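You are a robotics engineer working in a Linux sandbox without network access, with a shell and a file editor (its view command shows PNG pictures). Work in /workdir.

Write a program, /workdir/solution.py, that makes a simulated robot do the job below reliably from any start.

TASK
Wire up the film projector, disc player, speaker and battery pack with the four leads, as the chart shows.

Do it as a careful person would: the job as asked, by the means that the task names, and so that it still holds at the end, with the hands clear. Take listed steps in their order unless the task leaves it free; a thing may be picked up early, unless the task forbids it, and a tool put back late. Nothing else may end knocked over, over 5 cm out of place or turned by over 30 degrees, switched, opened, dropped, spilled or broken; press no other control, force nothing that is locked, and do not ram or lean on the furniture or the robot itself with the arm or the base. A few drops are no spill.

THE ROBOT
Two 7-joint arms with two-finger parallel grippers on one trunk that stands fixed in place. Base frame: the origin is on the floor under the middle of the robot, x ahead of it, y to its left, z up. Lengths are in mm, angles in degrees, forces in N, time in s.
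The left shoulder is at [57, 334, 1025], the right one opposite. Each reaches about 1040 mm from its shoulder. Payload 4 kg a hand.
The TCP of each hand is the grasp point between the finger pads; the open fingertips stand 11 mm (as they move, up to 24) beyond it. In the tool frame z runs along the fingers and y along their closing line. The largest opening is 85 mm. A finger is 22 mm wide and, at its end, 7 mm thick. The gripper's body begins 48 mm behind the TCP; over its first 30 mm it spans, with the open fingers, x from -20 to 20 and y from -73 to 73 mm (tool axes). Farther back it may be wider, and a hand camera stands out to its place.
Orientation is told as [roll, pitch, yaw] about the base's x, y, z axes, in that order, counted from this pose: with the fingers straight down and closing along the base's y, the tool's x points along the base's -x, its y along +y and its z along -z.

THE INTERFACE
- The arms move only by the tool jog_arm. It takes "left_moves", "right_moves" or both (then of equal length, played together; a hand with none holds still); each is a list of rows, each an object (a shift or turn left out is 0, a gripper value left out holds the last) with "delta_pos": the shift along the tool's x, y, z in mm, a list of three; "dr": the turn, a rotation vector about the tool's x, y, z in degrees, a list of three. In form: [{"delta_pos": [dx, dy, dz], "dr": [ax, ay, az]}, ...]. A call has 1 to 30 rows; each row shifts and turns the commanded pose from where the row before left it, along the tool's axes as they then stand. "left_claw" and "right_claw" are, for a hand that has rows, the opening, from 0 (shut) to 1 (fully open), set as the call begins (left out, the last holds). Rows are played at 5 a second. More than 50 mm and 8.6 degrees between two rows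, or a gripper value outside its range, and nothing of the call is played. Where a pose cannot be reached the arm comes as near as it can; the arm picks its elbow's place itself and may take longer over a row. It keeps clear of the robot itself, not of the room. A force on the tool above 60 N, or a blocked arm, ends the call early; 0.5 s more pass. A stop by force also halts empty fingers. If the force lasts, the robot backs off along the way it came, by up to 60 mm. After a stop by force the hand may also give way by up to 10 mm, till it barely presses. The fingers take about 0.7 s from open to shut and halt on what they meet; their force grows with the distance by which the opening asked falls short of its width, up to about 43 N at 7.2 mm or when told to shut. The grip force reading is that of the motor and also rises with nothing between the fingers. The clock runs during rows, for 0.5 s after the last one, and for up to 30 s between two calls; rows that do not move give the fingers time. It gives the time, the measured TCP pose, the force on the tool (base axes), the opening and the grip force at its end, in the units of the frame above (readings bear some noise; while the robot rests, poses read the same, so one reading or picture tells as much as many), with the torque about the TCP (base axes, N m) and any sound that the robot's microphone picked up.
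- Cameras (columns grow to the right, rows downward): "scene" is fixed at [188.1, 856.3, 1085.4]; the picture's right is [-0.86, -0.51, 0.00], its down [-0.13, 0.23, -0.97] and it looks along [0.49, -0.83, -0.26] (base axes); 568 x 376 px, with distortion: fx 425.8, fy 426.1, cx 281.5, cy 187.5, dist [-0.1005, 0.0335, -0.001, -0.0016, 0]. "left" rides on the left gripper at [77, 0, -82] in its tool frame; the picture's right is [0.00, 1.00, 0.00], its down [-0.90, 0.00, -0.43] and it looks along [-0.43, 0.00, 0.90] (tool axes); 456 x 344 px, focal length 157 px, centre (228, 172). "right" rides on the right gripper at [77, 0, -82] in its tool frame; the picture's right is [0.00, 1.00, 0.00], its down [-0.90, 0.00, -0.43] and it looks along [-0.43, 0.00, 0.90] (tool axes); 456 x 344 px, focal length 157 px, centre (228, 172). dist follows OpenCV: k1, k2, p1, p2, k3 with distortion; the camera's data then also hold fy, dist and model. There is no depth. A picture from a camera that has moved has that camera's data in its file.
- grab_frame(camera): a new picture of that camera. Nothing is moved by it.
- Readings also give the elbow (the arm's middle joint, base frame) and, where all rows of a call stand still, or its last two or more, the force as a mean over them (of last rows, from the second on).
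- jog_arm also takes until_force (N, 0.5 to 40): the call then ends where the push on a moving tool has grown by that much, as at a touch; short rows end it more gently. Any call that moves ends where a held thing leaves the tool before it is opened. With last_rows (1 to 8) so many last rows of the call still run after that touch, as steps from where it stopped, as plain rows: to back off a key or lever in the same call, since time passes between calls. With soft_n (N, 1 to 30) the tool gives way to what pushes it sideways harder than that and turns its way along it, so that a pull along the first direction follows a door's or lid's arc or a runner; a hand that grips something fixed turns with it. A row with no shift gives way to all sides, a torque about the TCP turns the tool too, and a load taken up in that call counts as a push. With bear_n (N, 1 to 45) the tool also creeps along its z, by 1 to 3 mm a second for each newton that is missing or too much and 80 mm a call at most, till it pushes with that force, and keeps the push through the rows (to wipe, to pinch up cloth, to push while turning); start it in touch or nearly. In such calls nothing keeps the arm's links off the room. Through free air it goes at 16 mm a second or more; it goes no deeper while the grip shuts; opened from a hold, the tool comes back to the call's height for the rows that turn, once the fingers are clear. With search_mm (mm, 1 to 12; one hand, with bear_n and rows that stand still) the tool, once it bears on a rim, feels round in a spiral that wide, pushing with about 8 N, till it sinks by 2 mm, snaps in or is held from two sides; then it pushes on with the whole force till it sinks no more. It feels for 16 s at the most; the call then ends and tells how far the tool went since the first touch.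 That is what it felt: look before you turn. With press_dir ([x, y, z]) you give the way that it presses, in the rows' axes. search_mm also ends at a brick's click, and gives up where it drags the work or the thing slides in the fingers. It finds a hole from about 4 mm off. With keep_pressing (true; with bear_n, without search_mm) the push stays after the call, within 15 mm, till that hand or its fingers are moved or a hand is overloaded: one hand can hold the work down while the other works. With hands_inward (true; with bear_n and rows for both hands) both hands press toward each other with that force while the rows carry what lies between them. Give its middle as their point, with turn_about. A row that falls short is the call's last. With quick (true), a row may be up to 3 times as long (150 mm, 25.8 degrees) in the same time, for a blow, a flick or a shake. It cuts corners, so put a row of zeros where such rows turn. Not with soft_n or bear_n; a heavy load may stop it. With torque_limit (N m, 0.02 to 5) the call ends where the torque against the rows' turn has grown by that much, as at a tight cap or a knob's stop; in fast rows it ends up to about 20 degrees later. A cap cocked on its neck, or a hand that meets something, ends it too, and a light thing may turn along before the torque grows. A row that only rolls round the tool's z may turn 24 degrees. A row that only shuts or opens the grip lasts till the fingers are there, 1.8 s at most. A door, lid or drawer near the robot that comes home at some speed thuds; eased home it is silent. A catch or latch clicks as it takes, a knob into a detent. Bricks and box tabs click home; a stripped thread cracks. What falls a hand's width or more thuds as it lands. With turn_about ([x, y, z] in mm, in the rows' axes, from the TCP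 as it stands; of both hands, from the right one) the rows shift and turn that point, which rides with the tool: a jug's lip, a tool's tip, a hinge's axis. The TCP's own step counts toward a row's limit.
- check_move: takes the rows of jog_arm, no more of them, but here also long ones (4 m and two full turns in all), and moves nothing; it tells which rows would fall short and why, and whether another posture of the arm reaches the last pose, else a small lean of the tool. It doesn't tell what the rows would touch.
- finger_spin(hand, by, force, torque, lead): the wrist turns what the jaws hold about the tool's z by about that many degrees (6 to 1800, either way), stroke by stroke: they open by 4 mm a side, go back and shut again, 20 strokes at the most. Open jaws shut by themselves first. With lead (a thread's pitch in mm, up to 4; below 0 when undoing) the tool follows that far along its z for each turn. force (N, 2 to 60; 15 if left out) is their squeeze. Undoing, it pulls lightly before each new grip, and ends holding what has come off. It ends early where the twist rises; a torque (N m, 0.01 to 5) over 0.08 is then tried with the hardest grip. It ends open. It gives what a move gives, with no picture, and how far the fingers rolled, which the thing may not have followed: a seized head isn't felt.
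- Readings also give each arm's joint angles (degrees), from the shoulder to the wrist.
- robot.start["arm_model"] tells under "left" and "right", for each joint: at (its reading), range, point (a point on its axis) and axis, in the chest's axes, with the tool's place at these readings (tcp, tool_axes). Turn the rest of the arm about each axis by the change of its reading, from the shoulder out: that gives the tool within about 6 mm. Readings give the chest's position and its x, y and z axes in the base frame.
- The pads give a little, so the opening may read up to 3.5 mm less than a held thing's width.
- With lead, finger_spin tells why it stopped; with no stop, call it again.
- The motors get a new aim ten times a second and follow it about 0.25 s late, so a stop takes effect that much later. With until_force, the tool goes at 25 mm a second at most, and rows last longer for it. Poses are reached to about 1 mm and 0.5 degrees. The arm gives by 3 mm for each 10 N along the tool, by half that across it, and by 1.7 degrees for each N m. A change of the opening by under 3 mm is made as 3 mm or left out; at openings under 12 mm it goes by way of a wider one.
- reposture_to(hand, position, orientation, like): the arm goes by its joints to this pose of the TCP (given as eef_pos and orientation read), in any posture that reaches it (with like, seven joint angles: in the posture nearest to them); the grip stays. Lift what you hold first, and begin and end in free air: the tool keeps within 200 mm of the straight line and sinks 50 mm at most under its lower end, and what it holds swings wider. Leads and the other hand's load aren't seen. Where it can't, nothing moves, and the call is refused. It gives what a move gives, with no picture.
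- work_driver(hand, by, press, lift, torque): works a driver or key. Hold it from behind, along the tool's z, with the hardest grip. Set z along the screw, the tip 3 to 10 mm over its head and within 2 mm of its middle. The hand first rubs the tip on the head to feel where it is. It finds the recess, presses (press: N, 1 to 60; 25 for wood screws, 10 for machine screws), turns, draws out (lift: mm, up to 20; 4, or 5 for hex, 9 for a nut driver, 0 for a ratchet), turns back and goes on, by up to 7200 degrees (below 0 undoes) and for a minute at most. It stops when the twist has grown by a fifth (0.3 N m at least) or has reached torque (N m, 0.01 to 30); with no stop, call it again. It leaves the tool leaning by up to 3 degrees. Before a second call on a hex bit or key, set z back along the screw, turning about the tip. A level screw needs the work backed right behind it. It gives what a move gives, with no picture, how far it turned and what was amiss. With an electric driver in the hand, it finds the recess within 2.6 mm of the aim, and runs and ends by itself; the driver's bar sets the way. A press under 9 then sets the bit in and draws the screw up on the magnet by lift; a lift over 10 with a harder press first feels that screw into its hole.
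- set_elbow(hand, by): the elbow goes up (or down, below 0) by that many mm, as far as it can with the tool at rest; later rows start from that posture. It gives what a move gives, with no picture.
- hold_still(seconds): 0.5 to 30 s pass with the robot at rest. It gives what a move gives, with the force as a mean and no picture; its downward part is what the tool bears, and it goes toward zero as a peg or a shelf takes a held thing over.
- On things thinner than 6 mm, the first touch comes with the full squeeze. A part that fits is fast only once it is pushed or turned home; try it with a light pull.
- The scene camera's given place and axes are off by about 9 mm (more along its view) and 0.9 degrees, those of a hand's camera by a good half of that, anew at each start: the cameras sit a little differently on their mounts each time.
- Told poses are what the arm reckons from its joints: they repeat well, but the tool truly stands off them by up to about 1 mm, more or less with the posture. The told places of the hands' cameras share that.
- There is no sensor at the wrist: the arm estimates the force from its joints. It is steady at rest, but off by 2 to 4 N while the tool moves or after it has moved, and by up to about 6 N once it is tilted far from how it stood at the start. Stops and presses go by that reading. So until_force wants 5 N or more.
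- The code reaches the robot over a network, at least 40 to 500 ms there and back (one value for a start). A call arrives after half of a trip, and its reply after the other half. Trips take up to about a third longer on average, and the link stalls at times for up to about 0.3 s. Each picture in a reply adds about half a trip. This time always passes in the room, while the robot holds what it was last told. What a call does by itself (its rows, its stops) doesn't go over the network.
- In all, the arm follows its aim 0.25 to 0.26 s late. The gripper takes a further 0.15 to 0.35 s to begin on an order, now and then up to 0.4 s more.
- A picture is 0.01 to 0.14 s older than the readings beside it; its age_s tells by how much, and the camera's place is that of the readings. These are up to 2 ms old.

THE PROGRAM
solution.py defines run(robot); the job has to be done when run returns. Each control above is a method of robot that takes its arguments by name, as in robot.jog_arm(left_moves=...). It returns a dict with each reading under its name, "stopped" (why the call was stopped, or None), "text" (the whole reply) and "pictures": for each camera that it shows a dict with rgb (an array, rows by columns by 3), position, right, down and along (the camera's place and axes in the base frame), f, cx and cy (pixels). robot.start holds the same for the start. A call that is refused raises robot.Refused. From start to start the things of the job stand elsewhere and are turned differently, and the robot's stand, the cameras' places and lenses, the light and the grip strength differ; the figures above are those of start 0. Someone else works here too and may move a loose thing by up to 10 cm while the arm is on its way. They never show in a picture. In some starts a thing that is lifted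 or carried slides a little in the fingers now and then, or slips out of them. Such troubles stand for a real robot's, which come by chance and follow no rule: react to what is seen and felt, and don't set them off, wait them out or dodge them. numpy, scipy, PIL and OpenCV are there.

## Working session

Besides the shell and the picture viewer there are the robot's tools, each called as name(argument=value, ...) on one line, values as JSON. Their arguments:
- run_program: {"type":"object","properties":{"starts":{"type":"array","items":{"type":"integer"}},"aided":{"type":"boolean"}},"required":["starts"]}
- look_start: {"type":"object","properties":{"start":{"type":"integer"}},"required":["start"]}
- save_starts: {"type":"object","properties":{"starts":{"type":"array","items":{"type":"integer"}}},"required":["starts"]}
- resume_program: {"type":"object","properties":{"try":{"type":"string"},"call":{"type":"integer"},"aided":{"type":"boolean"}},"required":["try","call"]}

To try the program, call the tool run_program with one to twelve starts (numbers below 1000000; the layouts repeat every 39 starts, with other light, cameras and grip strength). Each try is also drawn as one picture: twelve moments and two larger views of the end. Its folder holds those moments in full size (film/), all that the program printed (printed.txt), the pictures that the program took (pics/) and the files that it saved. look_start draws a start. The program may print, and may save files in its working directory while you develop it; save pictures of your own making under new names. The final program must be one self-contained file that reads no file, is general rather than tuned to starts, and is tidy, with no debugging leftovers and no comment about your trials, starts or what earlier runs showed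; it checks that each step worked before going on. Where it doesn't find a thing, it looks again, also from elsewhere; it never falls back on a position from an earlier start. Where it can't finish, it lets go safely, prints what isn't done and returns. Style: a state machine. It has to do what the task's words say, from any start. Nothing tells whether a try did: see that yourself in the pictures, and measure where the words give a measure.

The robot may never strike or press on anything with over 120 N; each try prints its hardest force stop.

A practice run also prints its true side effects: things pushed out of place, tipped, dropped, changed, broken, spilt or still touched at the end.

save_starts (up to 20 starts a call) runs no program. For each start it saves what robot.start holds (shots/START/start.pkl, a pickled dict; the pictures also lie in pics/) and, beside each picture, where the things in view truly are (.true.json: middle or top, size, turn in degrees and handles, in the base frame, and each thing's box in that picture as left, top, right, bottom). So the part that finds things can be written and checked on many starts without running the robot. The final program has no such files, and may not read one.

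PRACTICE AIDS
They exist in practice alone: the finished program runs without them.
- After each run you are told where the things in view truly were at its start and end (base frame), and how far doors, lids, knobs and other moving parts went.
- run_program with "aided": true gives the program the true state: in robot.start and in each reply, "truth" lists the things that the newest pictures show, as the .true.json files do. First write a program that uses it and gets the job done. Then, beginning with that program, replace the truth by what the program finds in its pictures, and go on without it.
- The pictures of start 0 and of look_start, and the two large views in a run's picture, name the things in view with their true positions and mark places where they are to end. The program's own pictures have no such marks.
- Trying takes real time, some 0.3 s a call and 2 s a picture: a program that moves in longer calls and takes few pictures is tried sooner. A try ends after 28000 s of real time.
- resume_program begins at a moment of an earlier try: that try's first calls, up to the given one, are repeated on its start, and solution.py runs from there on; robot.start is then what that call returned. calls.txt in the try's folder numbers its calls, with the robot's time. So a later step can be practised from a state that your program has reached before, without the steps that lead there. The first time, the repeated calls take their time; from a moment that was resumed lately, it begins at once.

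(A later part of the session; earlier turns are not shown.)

View /workdir/tmp/m0.png

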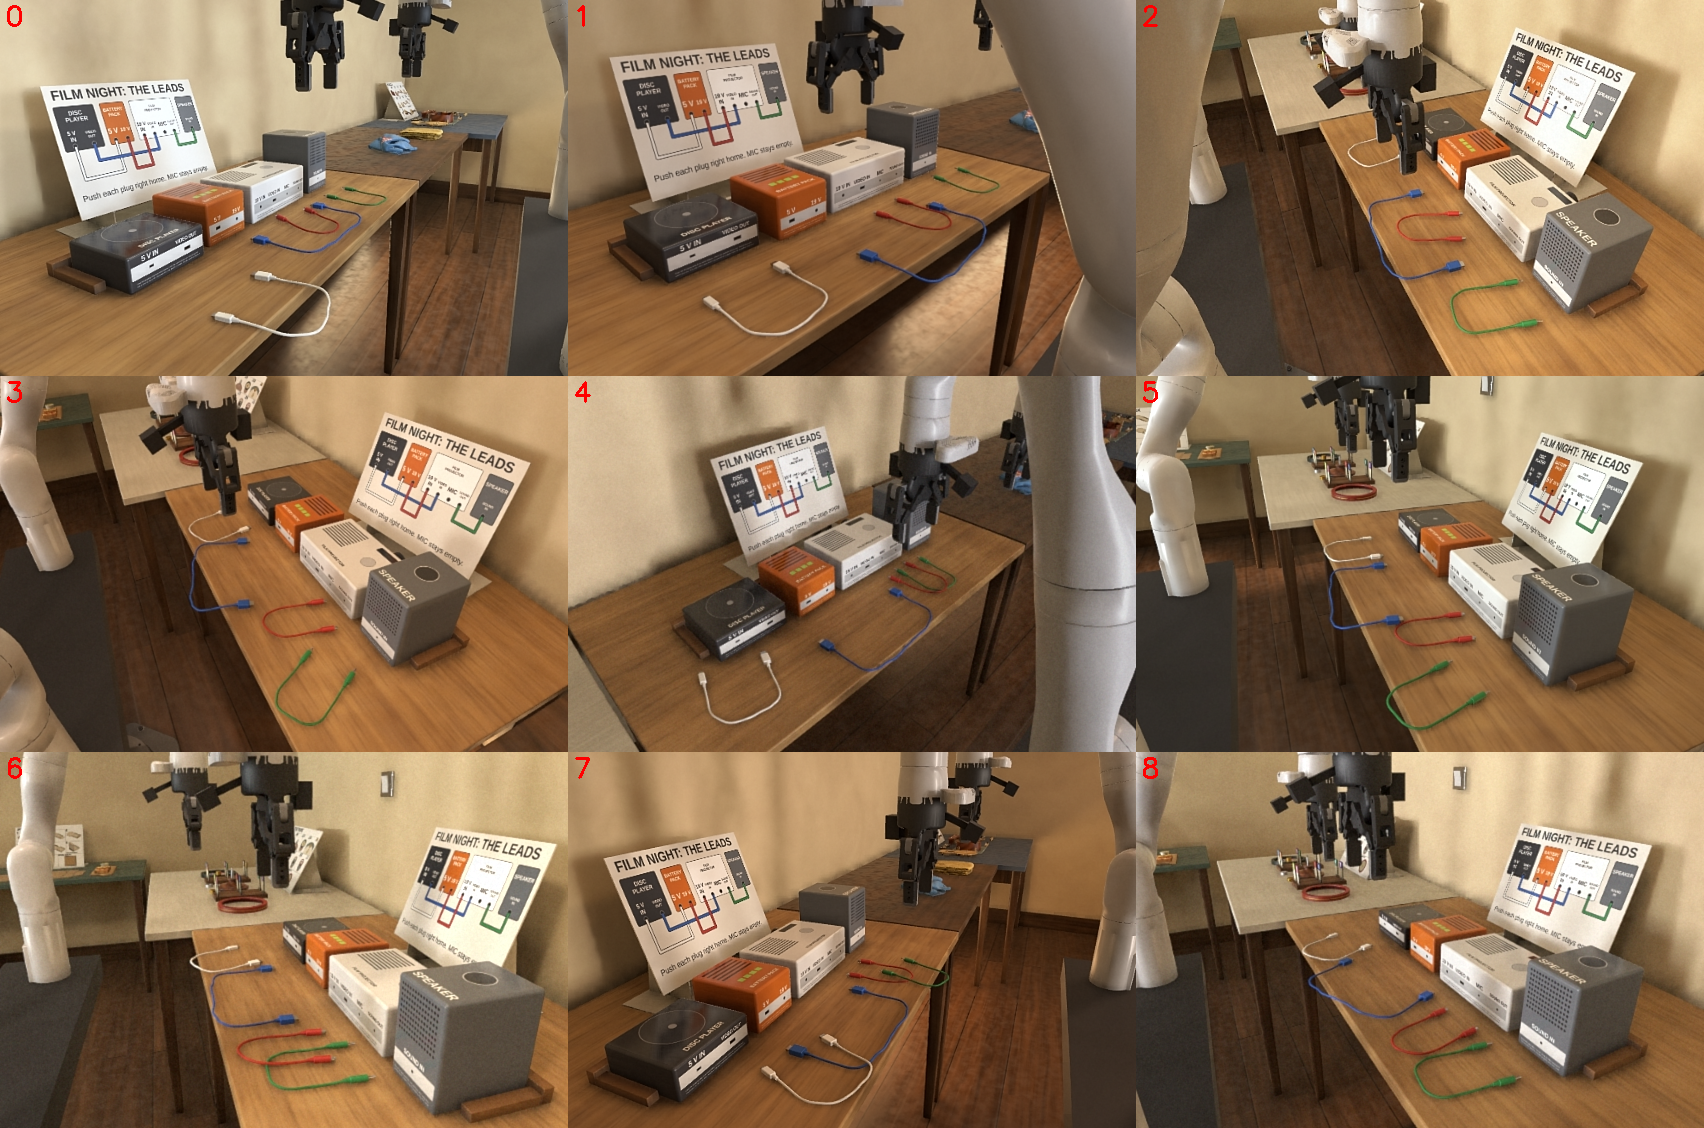

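View /workdir/tmp/m9.png

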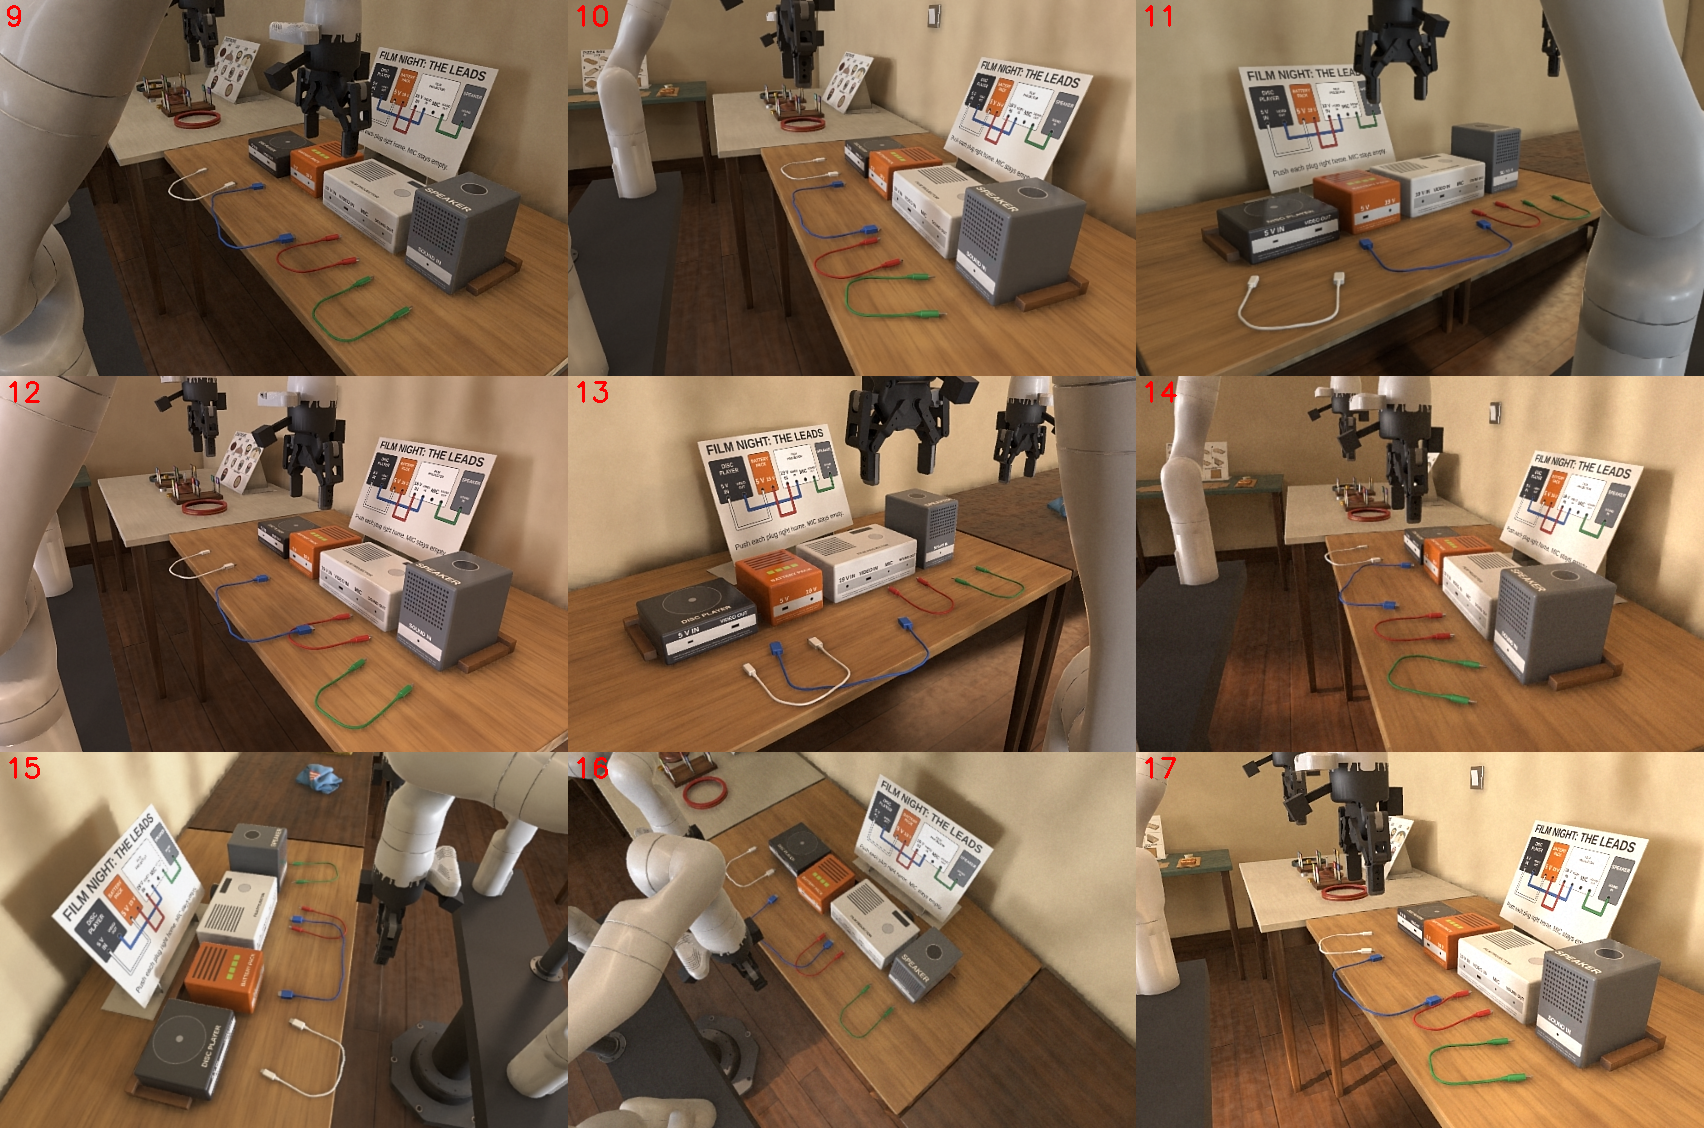

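View /workdir/tmp/m18.png

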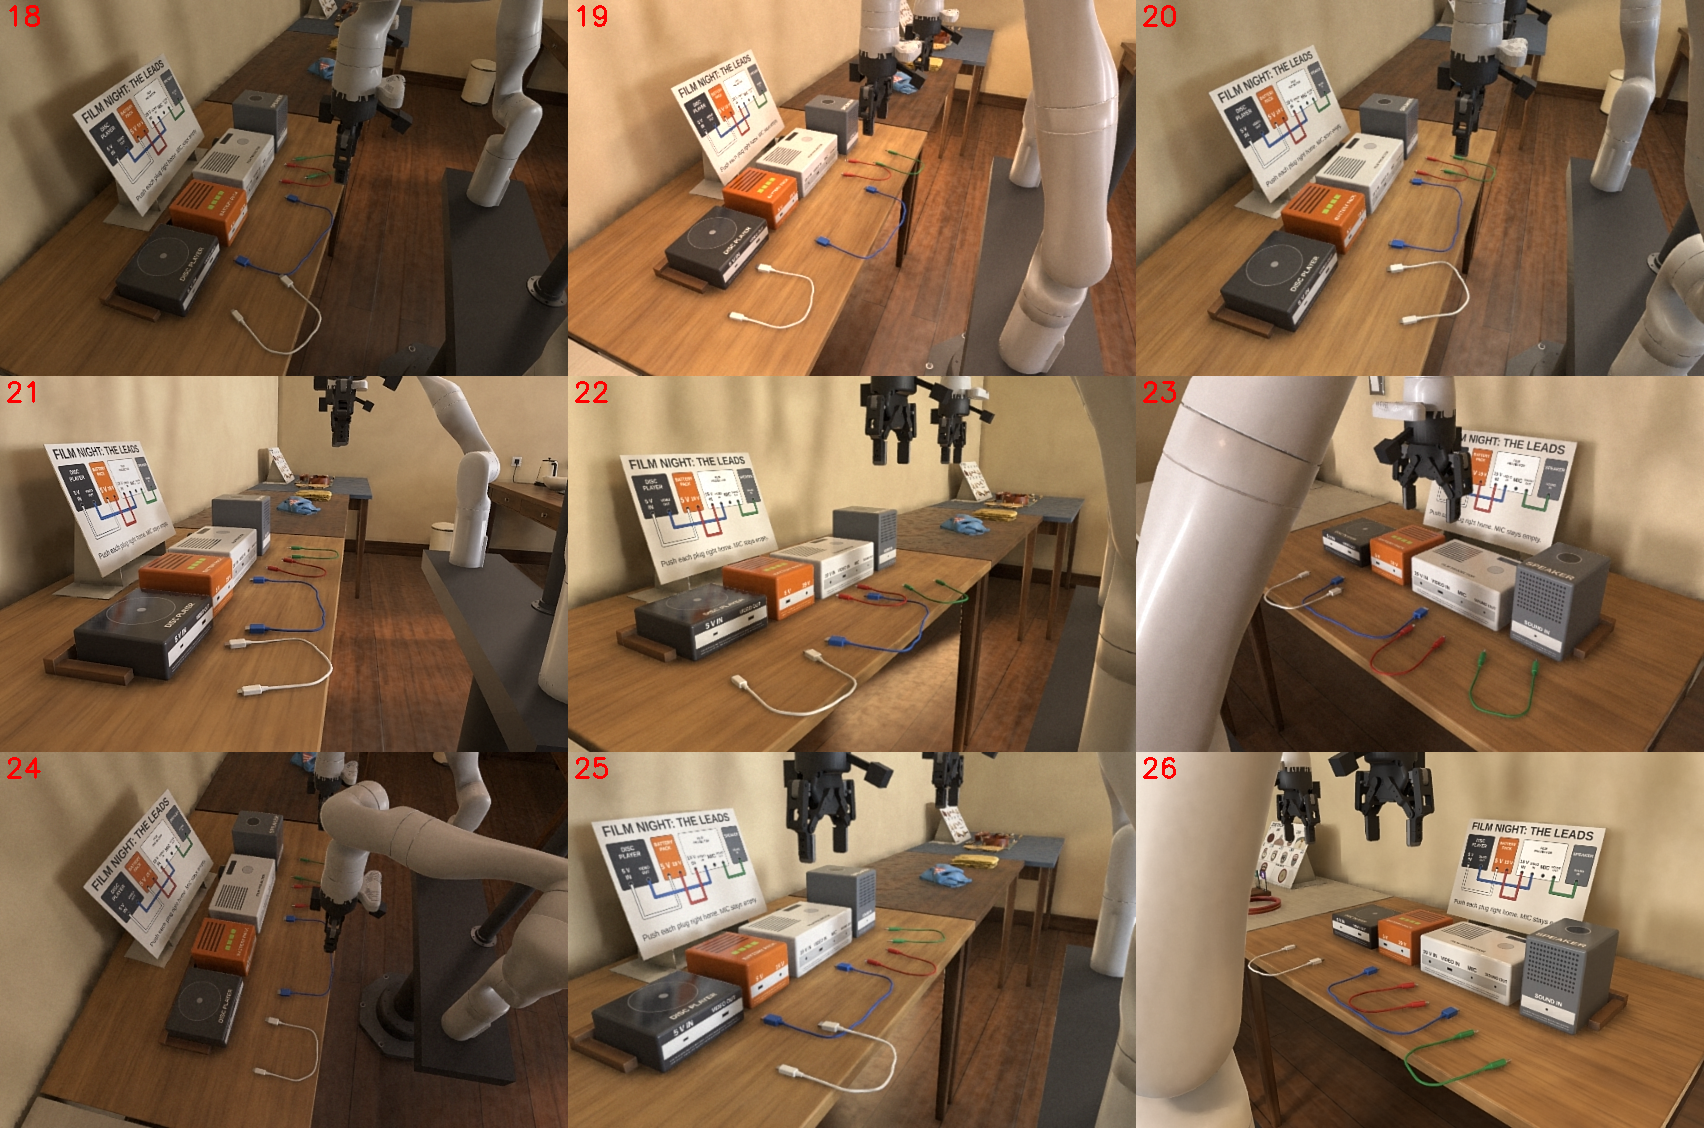

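View /workdir/tmp/m27.png

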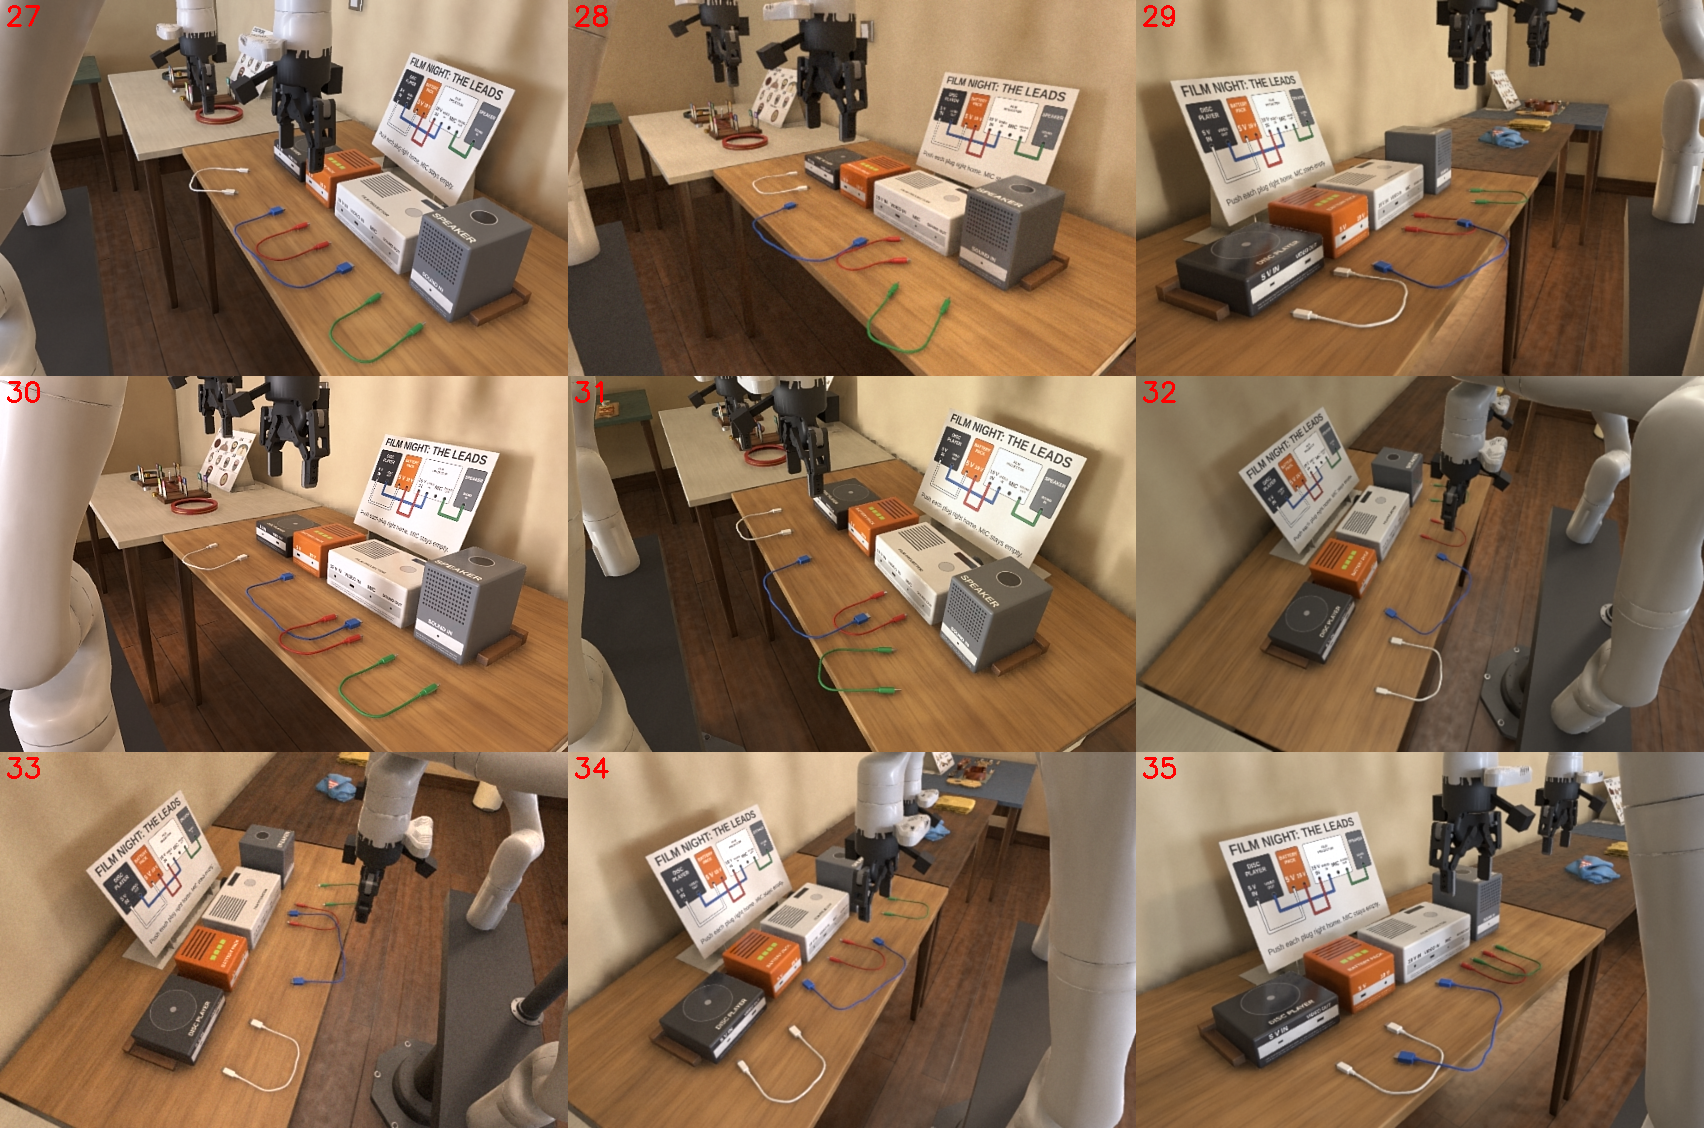

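```bash
cd /workdir; python3 -c "
import json,pickle,numpy as np
names=set()
for s in range(39):
    th={}
    for c in ('scene','left','right'):
        for t in json.load(open(f'shots/{s}/pics/000_{c}.true.json'))['things']:
            names.add(t['name'])
            if 'plug' in t['name']: th[(t['name'],tuple(t['centre']))]=t
    st=pickle.load(open(f'shots/{s}/start.pkl','rb'))
    print(s, st['chest position'], [int(v) for v in st['left_eef_pos']+st['left_orientation']], [int(v) for v in st['right_eef_pos']+st['right_orientation']], st['pictures']['left']['f'], st['pictures']['left']['rgb'].shape,st['pictures']['scene']['rgb'].shape)
    print('   ',' '.join('%s%d,%d,%d/%d/%d'%(k[0][0],*t['centre'],t['yaw'],t['tilt']) for k,t in th.items()))
print(names)
"
```

```text
0 [0.1, -0.1, 1024.7] [466, 278, 1075, 0, 0, 0] [433, -152, 1087, 0, 0, 0] 157.4 (344, 456, 3) (376, 568, 3)
    w537,439,745/-81/90 w560,301,745/-81/90 b654,166,746/-91/90 b648,-104,746/-91/90 r686,26,746/-113/90 r651,-57,746/-113/90 g654,-197,745/-98/90 g640,-296,745/-98/90
1 [0.1, -0.1, 1024.6] [520, 153, 1025, 0, 0, 0] [432, -156, 1104, 0, 0, 0] 157.4 (344, 456, 3) (376, 568, 3)
    w580,393,744/-89/90 w584,253,745/-89/90 b499,122,746/-84/89 b531,-147,746/-83/90 r592,-31,746/-82/90 r604,-120,746/-82/90 g630,-306,745/-97/90 g618,-406,745/-97/90
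2 [-0.1, -0.1, 1024.7] [488, 238, 1028, 0, 0, 0] [399, -226, 1097, 0, 0, 0] 157.4 (344, 456, 3) (376, 568, 3)
    w597,424,744/-85/90 w611,285,745/-85/90 b569,96,746/-96/90 b539,-172,746/-96/90 r621,-18,746/-114/90 r584,-100,746/-114/90 g627,-261,745/-104/90 g602,-358,745/-104/90
3 [0.2, -0.1, 1024.8] [498, 217, 1046, 0, 0, 0] [415, -198, 1105, 0, 0, 0] 157.4 (344, 456, 3) (376, 568, 3)
    w573,381,744/-80/90 w597,244,745/-80/90 b569,184,746/-110/90 b478,-70,746/-110/90 r639,-139,746/-105/90 r616,-226,746/-105/90 g539,-271,745/-59/90 g590,-357,745/-59/90
4 [0.1, 0.0, 1025.0] [436, 144, 1090, 0, 0, 0] [413, -202, 1089, 0, 0, 0] 157.4 (344, 456, 3) (376, 568, 3)
    w715,469,744/-110/90 w668,337,745/-110/90 b601,212,746/-86/90 b619,-58,746/-86/90 r659,-104,746/-81/90 r674,-193,746/-81/90 g671,-145,745/-92/90 g663,-244,745/-93/90
5 [0.0, -0.1, 1024.8] [470, 272, 1076, 0, 0, 0] [436, -143, 1116, 0, 0, 0] 157.4 (344, 456, 3) (376, 568, 3)
    w561,482,744/-95/90 w550,343,745/-95/90 b541,282,746/-100/90 b492,17,746/-99/89 r628,-11,746/-101/90 r608,-99,746/-101/90 g530,-157,745/-76/90 g555,-254,745/-76/90
6 [0.0, 0.0, 1024.6] [426, 172, 1064, 0, 0, 0] [502, -207, 1055, 0, 0, 0] 157.4 (344, 456, 3) (376, 568, 3)
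    w529,402,744/-76/90 w564,266,745/-76/90 b584,215,746/-95/90 b562,-54,746/-95/90 r596,-115,746/-100/90 r581,-203,746/-100/90 g627,-169,745/-95/90 g619,-269,745/-95/90
7 [-0.1, 0.0, 1024.9] [441, 126, 1041, 0, 0, 0] [416, -192, 1096, 0, 0, 0] 157.4 (344, 456, 3) (376, 568, 3)
    w644,293,744/-112/90 w592,162,745/-112/90 b629,218,746/-92/90 b619,-52,746/-92/90 r658,-123,746/-86/90 r665,-213,746/-86/90 g590,-170,746/-105/87 g561,-266,745/-107/90
8 [0.2, 0.1, 1024.8] [441, 128, 1048, 0, 0, 0] [411, -206, 1087, 0, 0, 0] 157.4 (344, 456, 3) (376, 568, 3)
    w532,419,744/-67/90 w588,290,745/-67/90 b505,217,746/-68/90 b606,-33,746/-68/90 r598,-105,746/-80/90 r613,-194,746/-80/90 g607,-238,745/-98/90 g592,-337,745/-98/90
9 [-0.1, 0.1, 1024.8] [435, 146, 1111, 0, 0, 0] [476, -262, 1047, 0, 0, 0] 157.4 (344, 456, 3) (376, 568, 3)
    w485,389,744/-77/90 w518,253,745/-77/90 b580,203,746/-103/90 b518,-59,746/-103/90 r607,-110,746/-103/90 r586,-197,746/-103/90 g572,-261,745/-89/90 g575,-361,745/-89/90
10 [0.0, -0.0, 1025.0] [503, 205, 1031, 0, 0, 0] [403, -220, 1101, 0, 0, 0] 157.4 (344, 456, 3) (376, 568, 3)
    w599,422,744/-89/90 w602,282,745/-89/90 b591,200,746/-92/90 b583,-70,746/-92/90 r565,-117,746/-84/90 r575,-206,746/-84/90 g607,-262,745/-109/90 g574,-357,745/-109/90
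11 [0.0, -0.1, 1024.8] [491, 231, 1042, 0, 0, 0] [431, -157, 1076, 0, 0, 0] 157.4 (344, 456, 3) (376, 568, 3)
    w614,440,744/-126/90 w533,326,745/-126/90 b619,207,746/-108/90 b538,-50,746/-108/90 r598,-101,746/-89/90 r600,-191,746/-89/90 g564,-253,745/-104/90 g539,-349,745/-104/90
12 [0.0, -0.1, 1024.7] [436, 145, 1086, 0, 0, 0] [506, -196, 1043, 0, 0, 0] 157.4 (344, 456, 3) (376, 568, 3)
    w488,388,744/-79/90 w515,250,745/-79/90 b564,130,746/-96/90 b534,-139,747/-97/88 r637,-134,746/-101/90 r620,-223,746/-101/90 g564,-286,745/-76/90 g589,-383,745/-76/90
13 [-0.0, 0.0, 1024.9] [395, 235, 1122, 0, 0, 0] [501, -208, 1037, 0, 0, 0] 157.4 (344, 456, 3) (376, 568, 3)
    w628,351,744/-91/90 w625,211,745/-92/90 b654,281,746/-109/90 b569,25,746/-109/90 r688,-57,746/-96/90 r679,-146,746/-96/90 g624,-222,745/-83/90 g637,-321,745/-83/90
14 [-0.2, -0.1, 1024.9] [477, 260, 1069, 0, 0, 0] [498, -215, 1028, 0, 0, 0] 157.4 (344, 456, 3) (376, 568, 3)
    w541,487,744/-84/90 w558,348,745/-83/90 b636,276,746/-114/90 b528,29,746/-114/90 r616,-50,746/-100/90 r600,-138,746/-100/90 g618,-246,745/-125/90 g561,-328,745/-125/90
15 [0.0, 0.1, 1024.9] [453, 301, 1083, 0, 0, 0] [447, -104, 1075, 0, 0, 0] 157.4 (344, 456, 3) (376, 568, 3)
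    w624,432,744/-107/90 w585,297,745/-107/90 b629,221,746/-85/90 b653,-47,746/-87/90 r647,-8,746/-99/90 r634,-97,746/-99/90 g677,-221,745/-73/90 g706,-317,745/-73/90
16 [0.0, -0.1, 1024.9] [441, 128, 1044, 0, 0, 0] [398, -229, 1125, 0, 0, 0] 157.4 (344, 456, 3) (376, 568, 3)
    w681,370,744/-93/90 w674,230,745/-93/90 b613,122,746/-81/90 b655,-145,746/-81/90 r656,-108,746/-87/90 r662,-198,746/-87/90 g654,-340,745/-86/90 g662,-440,745/-86/90
17 [0.1, 0.1, 1024.7] [407, 212, 1115, 0, 0, 0] [426, -173, 1061, 0, 0, 0] 157.4 (344, 456, 3) (376, 568, 3)
    w622,445,744/-110/90 w576,313,745/-110/90 b582,254,746/-83/90 b616,-14,746/-83/90 r685,-16,746/-92/90 r681,-106,746/-92/90 g658,-202,745/-110/90 g623,-296,745/-110/90
18 [0.1, -0.1, 1024.8] [449, 101, 1060, 0, 0, 0] [481, -403, 1047, 0, 0, 0] 157.4 (344, 456, 3) (376, 568, 3)
    w610,273,744/-121/90 w539,152,745/-121/90 b659,129,746/-100/90 b611,-137,746/-100/90 r652,-210,746/-83/90 r663,-299,746/-83/90 g586,-259,746/-53/87 g650,-346,745/-57/90
19 [0.0, 0.0, 1024.8] [439, 133, 1070, 0, 0, 0] [414, -200, 1089, 0, 0, 0] 157.4 (344, 456, 3) (376, 568, 3)
    w614,463,744/-82/90 w634,324,745/-82/90 b546,189,746/-98/90 b507,-79,746/-98/90 r605,-132,746/-78/90 r624,-220,746/-78/90 g533,-237,745/-99/90 g516,-335,745/-99/90
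20 [-0.0, 0.0, 1024.8] [425, 173, 1086, 0, 0, 0] [413, -200, 1123, 0, 0, 0] 157.4 (344, 456, 3) (376, 568, 3)
    w480,316,744/-60/90 w552,196,745/-60/90 b575,123,746/-83/90 b610,-145,746/-82/90 r613,-195,746/-94/90 r606,-285,746/-94/90 g537,-229,746/-96/87 g529,-322,745/-98/90
21 [-0.1, 0.3, 1024.9] [438, 140, 1091, 0, 0, 0] [465, -280, 1080, 0, 0, 0] 157.4 (344, 456, 3) (376, 568, 3)
    w535,415,744/-66/90 w594,288,745/-66/90 b573,227,746/-78/90 b631,-37,746/-78/90 r614,-133,746/-109/90 r584,-218,746/-109/90 g570,-263,745/-81/90 g587,-362,745/-81/90
22 [-0.1, -0.0, 1024.7] [443, 120, 1072, 0, 0, 0] [470, -272, 1064, 0, 0, 0] 157.4 (344, 456, 3) (376, 568, 3)
    w567,375,744/-108/90 w525,242,745/-108/90 b519,173,746/-77/90 b582,-89,746/-77/90 r639,-49,746/-90/90 r639,-139,746/-90/90 g543,-201,745/-124/90 g488,-285,745/-124/90
23 [0.0, -0.1, 1024.8] [499, 215, 1042, 0, 0, 0] [503, -203, 1050, 0, 0, 0] 157.4 (344, 456, 3) (376, 568, 3)
    w535,305,744/-86/90 w541,163,745/-89/90 b578,207,746/-82/90 b618,-60,746/-83/90 r551,-87,746/-85/90 r566,-166,746/-79/90 g588,-259,745/-63/90 g633,-348,745/-63/90
24 [0.0, 0.0, 1024.8] [460, 288, 1031, 0, 0, 0] [528, -124, 1025, 0, 0, 0] 157.4 (344, 456, 3) (376, 568, 3)
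    w577,555,744/-92/90 w573,415,745/-92/90 b557,323,746/-83/90 b592,56,746/-83/90 r573,-5,746/-77/90 r593,-93,746/-77/90 g600,-135,745/-93/90 g595,-235,745/-93/90
25 [-0.0, 0.0, 1024.7] [492, 228, 1056, 0, 0, 0] [430, -162, 1106, 0, 0, 0] 157.4 (344, 456, 3) (376, 568, 3)
    w507,323,744/-88/90 w515,184,746/-88/87 b616,213,746/-90/90 b615,-57,746/-90/90 r568,-110,746/-100/90 r553,-199,746/-100/90 g574,-274,745/-62/90 g621,-362,745/-62/90
26 [0.1, 0.0, 1024.7] [493, 229, 1063, 0, 0, 0] [430, -161, 1101, 0, 0, 0] 157.4 (344, 456, 3) (376, 568, 3)
    w525,398,744/-91/90 w523,258,745/-91/90 b586,110,746/-93/90 b571,-159,746/-93/90 r596,-12,746/-119/90 r552,-90,746/-119/90 g538,-232,745/-110/90 g504,-326,745/-110/90
27 [-0.0, 0.0, 1024.8] [442, 125, 1044, 0, 0, 0] [485, -243, 1070, 0, 0, 0] 157.4 (344, 456, 3) (376, 568, 3)
    w609,366,744/-126/90 w528,252,745/-126/90 b603,107,746/-82/90 b639,-160,746/-82/90 r631,19,746/-86/90 r637,-70,746/-86/90 g646,-261,745/-78/90 g667,-359,745/-78/90
28 [-0.0, -0.0, 1024.6] [404, 217, 1102, 0, 0, 0] [440, -130, 1064, 0, 0, 0] 157.4 (344, 456, 3) (376, 568, 3)
    w691,525,744/-105/90 w656,389,745/-105/90 b567,294,746/-81/90 b611,28,746/-81/90 r684,-5,746/-122/90 r637,-82,746/-122/90 g564,-149,745/-64/90 g608,-238,745/-63/90
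29 [-0.2, -0.0, 1024.7] [437, 143, 1078, 0, 0, 0] [398, -229, 1102, 0, 0, 0] 157.4 (344, 456, 3) (376, 568, 3)
    w615,374,744/-82/90 w636,236,745/-82/90 b579,190,746/-103/90 b514,-77,747/-106/88 r608,4,746/-78/90 r627,-84,746/-78/90 g526,-240,745/-65/90 g569,-330,745/-65/90
30 [0.2, -0.2, 1024.9] [441, 127, 1124, 0, 0, 0] [414, -200, 1089, 0, 0, 0] 157.4 (344, 456, 3) (376, 568, 3)
    w534,430,744/-76/90 w569,294,745/-76/90 b610,113,746/-91/90 b603,-157,746/-91/90 r575,-112,746/-95/90 r567,-201,746/-95/90 g580,-287,745/-90/90 g579,-386,745/-90/90
31 [0.0, 0.1, 1024.7] [413, 201, 1074, 0, 0, 0] [428, -165, 1127, 0, 0, 0] 157.4 (344, 456, 3) (376, 568, 3)
    w534,424,744/-97/90 w519,285,745/-97/90 b516,131,746/-84/90 b549,-138,747/-84/87 r626,-84,746/-88/90 r628,-174,746/-88/90 g554,-241,745/-118/90 g508,-329,745/-118/90
32 [0.0, 0.0, 1025.0] [439, 134, 1108, 0, 0, 0] [474, -264, 1029, 0, 0, 0] 157.4 (344, 456, 3) (376, 568, 3)
    w511,425,744/-83/90 w528,286,745/-83/90 b577,209,746/-106/90 b501,-50,746/-106/90 r585,-121,746/-95/90 r576,-211,746/-95/90 g617,-325,745/-79/90 g636,-423,745/-79/90
33 [0.1, 0.0, 1024.8] [437, 142, 1126, 0, 0, 0] [478, -257, 1039, 0, 0, 0] 157.4 (344, 456, 3) (376, 568, 3)
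    w644,400,744/-96/90 w630,261,745/-96/90 b568,100,746/-70/90 b661,-153,746/-73/90 r646,-107,746/-85/90 r651,-197,746/-87/90 g562,-233,745/-64/90 g605,-323,745/-64/90
34 [0.1, -0.1, 1024.7] [433, 154, 1083, 0, 0, 0] [508, -189, 1027, 0, 0, 0] 157.4 (344, 456, 3) (376, 568, 3)
    w624,391,744/-110/90 w577,259,745/-110/90 b631,113,746/-110/90 b538,-141,746/-110/90 r617,-6,746/-86/90 r623,-96,746/-86/90 g570,-291,745/-75/90 g596,-388,745/-75/90
35 [-0.1, 0.1, 1024.8] [433, 153, 1072, 0, 0, 0] [479, -255, 1041, 0, 0, 0] 157.4 (344, 456, 3) (376, 568, 3)
    w567,313,744/-85/90 w580,174,745/-85/90 b502,224,747/-66/87 b608,-24,746/-66/90 r616,-119,746/-93/90 r611,-208,746/-93/90 g611,-161,745/-89/90 g608,-260,745/-92/90
36 [0.0, -0.1, 1024.9] [444, 118, 1106, 0, 0, 0] [396, -232, 1117, 0, 0, 0] 157.4 (344, 456, 3) (376, 568, 3)
    w487,193,745/-81/90 w510,55,745/-81/90 b620,118,746/-117/90 b496,-122,746/-117/90 r632,-122,746/-93/90 r627,-211,746/-93/90 g612,-257,745/-98/90 g598,-356,745/-98/90
37 [0.1, 0.1, 1024.9] [514, 175, 1018, 0, 0, 0] [415, -197, 1107, 0, 0, 0] 157.4 (344, 456, 3) (376, 568, 3)
    w577,429,744/-71/90 w625,298,745/-71/90 b512,199,746/-66/90 b623,-47,746/-66/90 r585,-119,746/-86/90 r591,-209,746/-86/90 g601,-272,745/-74/90 g628,-369,745/-74/90
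38 [0.2, 0.0, 1024.7] [441, 127, 1057, 0, 0, 0] [439, -320, 1083, 0, 0, 0] 157.4 (344, 456, 3) (376, 568, 3)
    w621,347,744/-96/90 w607,207,745/-96/90 b586,97,746/-102/90 b531,-168,746/-102/90 r609,-215,746/-107/90 r583,-302,746/-107/90 g595,-425,745/-64/90 g638,-515,745/-64/90
{'film projector', 'green plug', 'red lead', 'battery pack', 'blue plug', 'white lead', 'blue lead', 'white plug', 'disc player', 'speaker', 'red plug', 'green lead'}
```

```bash
cd /workdir; python3 -c "
import json,pickle,numpy as np
for s in range(39):
    th={}
    for c in ('scene','left','right'):
        for t in json.load(open(f'shots/{s}/pics/000_{c}.true.json'))['things']:
            if 'plug' not in t['name'] and 'lead' not in t['name']: th[t['name']]=t
    for k,t in th.items(): print(s,t)
" | head -40; cat shots/0/pics/000_left.true.json | head -c 600; cat shots/5/pics/000_left.json
```

```text
1 {'name': 'battery pack', 'centre': [744.0, 129.0, 788.0], 'size': [130.0, 160.0, 95.0], 'yaw': -89.0, 'tilt': 0, 'foot_top_z': [740.0, 835.0], 'box': [292, 199, 353, 256]}
1 {'name': 'disc player', 'centre': [760.0, 320.0, 774.0], 'size': [190.0, 160.0, 68.0], 'yaw': -90.0, 'tilt': 0, 'foot_top_z': [740.0, 808.0], 'box': [342, 203, 419, 252]}
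1 {'name': 'film projector', 'centre': [771.0, -95.0, 788.0], 'size': [260.0, 182.0, 95.0], 'yaw': -90.0, 'tilt': 0, 'foot_top_z': [740.0, 835.0], 'box': [207, 203, 295, 261]}
2 {'name': 'battery pack', 'centre': [760.0, 130.0, 788.0], 'size': [130.0, 160.0, 95.0], 'yaw': -90.0, 'tilt': 0, 'foot_top_z': [740.0, 835.0], 'box': [313, 208, 368, 248]}
2 {'name': 'disc player', 'centre': [760.0, 320.0, 774.0], 'size': [190.0, 160.0, 68.0], 'yaw': -90.0, 'tilt': 0, 'foot_top_z': [740.0, 808.0], 'box': [355, 208, 431, 254]}
3 {'name': 'battery pack', 'centre': [760.0, 130.0, 788.0], 'size': [130.0, 160.0, 95.0], 'yaw': -90.0, 'tilt': 0, 'foot_top_z': [740.0, 835.0], 'box': [302, 206, 357, 254]}
3 {'name': 'disc player', 'centre': [757.0, 322.0, 774.0], 'size': [190.0, 160.0, 68.0], 'yaw': -91.0, 'tilt': 0, 'foot_top_z': [740.0, 808.0], 'box': [346, 205, 422, 253]}
5 {'name': 'battery pack', 'centre': [748.0, 232.0, 788.0], 'size': [130.0, 160.0, 95.0], 'yaw': -91.0, 'tilt': 0, 'foot_top_z': [740.0, 835.0], 'box': [314, 195, 375, 242]}
5 {'name': 'speaker', 'centre': [760.0, -215.0, 825.0], 'size': [120.0, 160.0, 170.0], 'yaw': -90.0, 'tilt': 0, 'foot_top_z': [740.0, 910.0], 'box': [180, 198, 226, 272]}
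5 {'name': 'disc player', 'centre': [757.0, 422.0, 774.0], 'size': [190.0, 160.0, 68.0], 'yaw': -92.0, 'tilt': 0, 'foot_top_z': [740.0, 808.0], 'box': [361, 197, 436, 245]}
6 {'name': 'speaker', 'centre': [760.0, -315.0, 825.0], 'size': [120.0, 160.0, 170.0], 'yaw': -90.0, 'tilt': 0, 'foot_top_z': [740.0, 910.0], 'box': [156, 193, 214, 283]}
6 {'name': 'film projector', 'centre': [771.0, -95.0, 788.0], 'size': [260.0, 182.0, 95.0], 'yaw': -90.0, 'tilt': 0, 'foot_top_z': [740.0, 835.0], 'box': [220, 193, 324, 259]}
6 {'name': 'battery pack', 'centre': [760.0, 130.0, 788.0], 'size': [130.0, 160.0, 95.0], 'yaw': -90.0, 'tilt': 0, 'foot_top_z': [740.0, 835.0], 'box': [316, 193, 388, 256]}
7 {'name': 'battery pack', 'centre': [810.0, 130.0, 788.0], 'size': [130.0, 160.0, 95.0], 'yaw': -90.0, 'tilt': 0, 'foot_top_z': [740.0, 835.0], 'box': [295, 218, 352, 270]}
8 {'name': 'battery pack', 'centre': [760.0, 130.0, 788.0], 'size': [130.0, 160.0, 95.0], 'yaw': -90.0, 'tilt': 0, 'foot_top_z': [740.0, 835.0], 'box': [303, 210, 363, 266]}
8 {'name': 'speaker', 'centre': [760.0, -315.0, 825.0], 'size': [120.0, 160.0, 170.0], 'yaw': -90.0, 'tilt': 0, 'foot_top_z': [740.0, 910.0], 'box': [158, 212, 214, 293]}
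9 {'name': 'speaker', 'centre': [760.0, -315.0, 825.0], 'size': [120.0, 160.0, 170.0], 'yaw': -90.0, 'tilt': 0, 'foot_top_z': [740.0, 910.0], 'box': [176, 202, 233, 295]}
9 {'name': 'film projector', 'centre': [771.0, -95.0, 788.0], 'size': [260.0, 182.0, 95.0], 'yaw': -90.0, 'tilt': 0, 'foot_top_z': [740.0, 835.0], 'box': [240, 201, 349, 268]}
10 {'name': 'battery pack', 'centre': [760.0, 130.0, 788.0], 'size': [130.0, 160.0, 95.0], 'yaw': -90.0, 'tilt': 0, 'foot_top_z': [740.0, 835.0], 'box': [305, 209, 364, 263]}
10 {'name': 'disc player', 'centre': [760.0, 320.0, 774.0], 'size': [190.0, 160.0, 68.0], 'yaw': -90.0, 'tilt': 0, 'foot_top_z': [740.0, 808.0], 'box': [351, 209, 426, 256]}
11 {'name': 'battery pack', 'centre': [760.0, 130.0, 788.0], 'size': [130.0, 160.0, 95.0], 'yaw': -90.0, 'tilt': 0, 'foot_top_z': [740.0, 835.0], 'box': [295, 207, 359, 266]}
11 {'name': 'disc player', 'centre': [760.0, 320.0, 774.0], 'size': [190.0, 160.0, 68.0], 'yaw': -90.0, 'tilt': 0, 'foot_top_z': [740.0, 808.0], 'box': [345, 206, 427, 257]}
11 {'name': 'film projector', 'centre': [771.0, -95.0, 788.0], 'size': [260.0, 182.0, 95.0], 'yaw': -90.0, 'tilt': 0, 'foot_top_z': [740.0, 835.0], 'box': [205, 207, 299, 269]}
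11 {'name': 'speaker', 'centre': [760.0, -315.0, 825.0], 'size': [120.0, 160.0, 170.0], 'yaw': -90.0, 'tilt': 0, 'foot_top_z': [740.0, 910.0], 'box': [148, 208, 202, 295]}
12 {'name': 'speaker', 'centre': [760.0, -315.0, 825.0], 'size': [120.0, 160.0, 170.0], 'yaw': -90.0, 'tilt': 0, 'foot_top_z': [740.0, 910.0], 'box': [151, 196, 211, 294]}
12 {'name': 'film projector', 'centre': [771.0, -95.0, 788.0], 'size': [260.0, 182.0, 95.0], 'yaw': -90.0, 'tilt': 0, 'foot_top_z': [740.0, 835.0], 'box': [217, 195, 328, 266]}
12 {'name': 'battery pack', 'centre': [760.0, 130.0, 788.0], 'size': [130.0, 160.0, 95.0], 'yaw': -90.0, 'tilt': 0, 'foot_top_z': [740.0, 835.0], 'box': [319, 194, 397, 261]}
13 {'name': 'speaker', 'centre': [810.0, -265.0, 825.0], 'size': [120.0, 160.0, 170.0], 'yaw': -90.0, 'tilt': 0, 'foot_top_z': [740.0, 910.0], 'box': [175, 210, 230, 300]}
13 {'name': 'film projector', 'centre': [821.0, -45.0, 788.0], 'size': [260.0, 182.0, 95.0], 'yaw': -90.0, 'tilt': 0, 'foot_top_z': [740.0, 835.0], 'box': [238, 210, 343, 275]}
14 {'name': 'speaker', 'centre': [757.0, -265.0, 825.0], 'size': [120.0, 160.0, 170.0], 'yaw': -91.0, 'tilt': 0, 'foot_top_z': [740.0, 910.0], 'box': [172, 197, 234, 296]}
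14 {'name': 'film projector', 'centre': [771.0, -45.0, 788.0], 'size': [260.0, 182.0, 95.0], 'yaw': -90.0, 'tilt': 0, 'foot_top_z': [740.0, 835.0], 'box': [240, 199, 356, 269]}
14 {'name': 'battery pack', 'centre': [760.0, 180.0, 788.0], 'size': [130.0, 160.0, 95.0], 'yaw': -90.0, 'tilt': 0, 'foot_top_z': [740.0, 835.0], 'box': [342, 199, 425, 264]}
14 {'name': 'disc player', 'centre': [760.0, 370.0, 774.0], 'size': [190.0, 160.0, 68.0], 'yaw': -90.0, 'tilt': 0, 'foot_top_z': [740.0, 808.0], 'box': [398, 199, 456, 257]}
15 {'name': 'battery pack', 'centre': [780.0, 228.0, 788.0], 'size': [130.0, 160.0, 95.0], 'yaw': -90.0, 'tilt': 0, 'foot_top_z': [740.0, 835.0], 'box': [311, 210, 374, 261]}
16 {'name': 'battery pack', 'centre': [786.0, 28.0, 788.0], 'size': [130.0, 160.0, 95.0], 'yaw': -86.0, 'tilt': 0, 'foot_top_z': [740.0, 835.0], 'box': [279, 211, 312, 262]}
18 {'name': 'speaker', 'centre': [810.0, -415.0, 825.0], 'size': [120.0, 160.0, 170.0], 'yaw': -90.0, 'tilt': 0, 'foot_top_z': [740.0, 910.0], 'box': [196, 214, 249, 291]}
18 {'name': 'battery pack', 'centre': [789.0, 31.0, 788.0], 'size': [130.0, 160.0, 95.0], 'yaw': -90.0, 'tilt': 0, 'foot_top_z': [740.0, 835.0], 'box': [341, 209, 418, 270]}
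19 {'name': 'battery pack', 'centre': [760.0, 130.0, 788.0], 'size': [130.0, 160.0, 95.0], 'yaw': -90.0, 'tilt': 0, 'foot_top_z': [740.0, 835.0], 'box': [309, 208, 367, 252]}
19 {'name': 'speaker', 'centre': [739.0, -313.0, 825.0], 'size': [120.0, 160.0, 170.0], 'yaw': -90.0, 'tilt': 0, 'foot_top_z': [740.0, 910.0], 'box': [166, 203, 218, 283]}
21 {'name': 'speaker', 'centre': [751.0, -317.0, 825.0], 'size': [120.0, 160.0, 170.0], 'yaw': -89.0, 'tilt': 0, 'foot_top_z': [740.0, 910.0], 'box': [186, 196, 239, 283]}
{"time_s": 0.0, "things": [{"name": "white lead", "centre": [457.0, 356.0, 738.0], "corners": [[419.0, 401.0, 733.0], [444.0, 291.0, 738.0], [539.0, 298.0, 745.0], [517.0, 436.0, 744.0]], "top_z": 745.0, "box": [230, 105, 288, 155]}, {"name": "white plug", "centre": [537.0, 439.0, 745.0], "size": [13.0, 9.0, 44.0], "yaw": -81.0, "tilt": 90, "foot_top_z": [740.0, 749.0], "box": [284, 148, 289, 163]}, {"name": "white plug", "centre": [560.0, 301.0, 745.0], "size": [17.0, 10.0, 47.0], "yaw": -81.0, "tilt": 90, "foot_top_z": [740.0, 750.0], "box": [232, 155, 239, 171]}, {"name": "blue lead", "cent{"position": [392.6, 273.4, 1158.0], "right": [0.0005, 1.0, -0.001], "down": [0.9027, -0.0, 0.4304], "along": [0.4304, -0.0012, -0.9027], "f": 157.4, "cx": 228.0, "cy": 172.0, "age_s": 0.027}
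```

```bash
cd /workdir; cat > base.py <<'EOF'
import numpy as np, pickle, time, os
from scipy.spatial.transform import Rotation as Rot
R0 = np.diag([-1.0, 1.0, -1.0])
def rpy(o): return Rot.from_euler('xyz', o, degrees=True).as_matrix() @ R0
class Bot:
    def __init__(s, robot):
        s.r = robot; s.last = robot.start; s.n = 0
    def pose(s, h):
        return np.array(s.last[h + '_eef_pos'], float), rpy(s.last[h + '_orientation'])
    def rows(s, p0, R0_, p1, R1, step=40., turn=7.):
        rv = Rot.from_matrix(R0_.T @ R1).as_rotvec()
        n = max(1, int(np.ceil(max(np.linalg.norm(p1 - p0) / step, np.degrees(np.linalg.norm(rv)) / turn))))
        out = []
        for i in range(n):
            Ri = R0_ @ Rot.from_rotvec(rv * i / n).as_matrix()
            out.append({'delta_pos': (Ri.T @ (p1 - p0) / n).tolist(), 'dr': np.degrees(rv / n).tolist()})
        return out
    def jog(s, h, rows, claw=None, **k):
        k[h + '_moves'] = rows
        if claw is not None: k[h + '_claw'] = claw
        s.last = s.r.jog_arm(**k)
        return s.last
    def go(s, h, p, R=None, claw=None, step=40., **k):
        p0, Rc = s.pose(h)
        if R is None: R = Rc
        rows = s.rows(p0, Rc, np.array(p, float), R, step)
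        for i in range(0, len(rows), 30):
            s.jog(h, rows[i:i + 30], claw, **k)
        s.show(h, 'go %s' % np.round(p, 1))
        return s.last
    def show(s, h, tag=''):
        l = s.last
        print(tag, 't', l['t'], l[h + '_eef_pos'], l[h + '_orientation'], 'F', l[h + '_contact_force'], 'w', l[h + '_grip_width'], l['stopped'], list(l.get('pictures', {})))
    def snap(s, cam, tag):
        r = s.r.grab_frame(camera=cam)
        d = {k: v for k, v in r.items() if k != 'pictures'}
        d['pic'] = dict(r['pictures'][cam]); d['last'] = {k: v for k, v in s.last.items() if k != 'pictures'}
        pickle.dump(d, open('snap_%s.pkl' % tag, 'wb'))
        return r
EOF
cat > exp1.py <<'EOF'
def run(robot):
    b = Bot(robot)
    print(os.getcwd())
    h = 'left'
    t0 = time.time()
    r = b.go(h, [560, 300, 900], rpy([0, 0, 0])); print(r['text']); print(time.time() - t0)
    r = b.snap(h, 'a'); print(r['text']); print(r.get('truth')); print(time.time() - t0)
    b.go(h, [560, 301, 775], rpy([0, 0, 9])); b.snap(h, 'b'); b.snap('scene', 'bs')
    b.go(h, [537, 439, 775], rpy([0, 0, 9])); b.snap(h, 'c')
    b.go(h, [537, 439, 810], rpy([0, 0, 9]))
    for i, y in enumerate([420, 320, 210, 150, 30, -40, -100]):
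        b.go(h, [680, y, 800], rpy([0, -20, 0])); b.snap(h, 'd%d' % i)
    b.snap('scene', 'ds')
    b.go(h, [654, -104, 800], rpy([0, 0, 0]))
    b.go(h, [654, -104, 775], rpy([0, 0, 0])); b.snap(h, 'e')
    b.go(h, [654, -197, 775], rpy([0, 0, 0])); b.snap(h, 'f')
    b.go(h, [554, 100, 900], rpy([0, 0, 0]))
    print(time.time() - t0)
EOF
cat base.py exp1.py > solution.py
```

```text
(no output)
```

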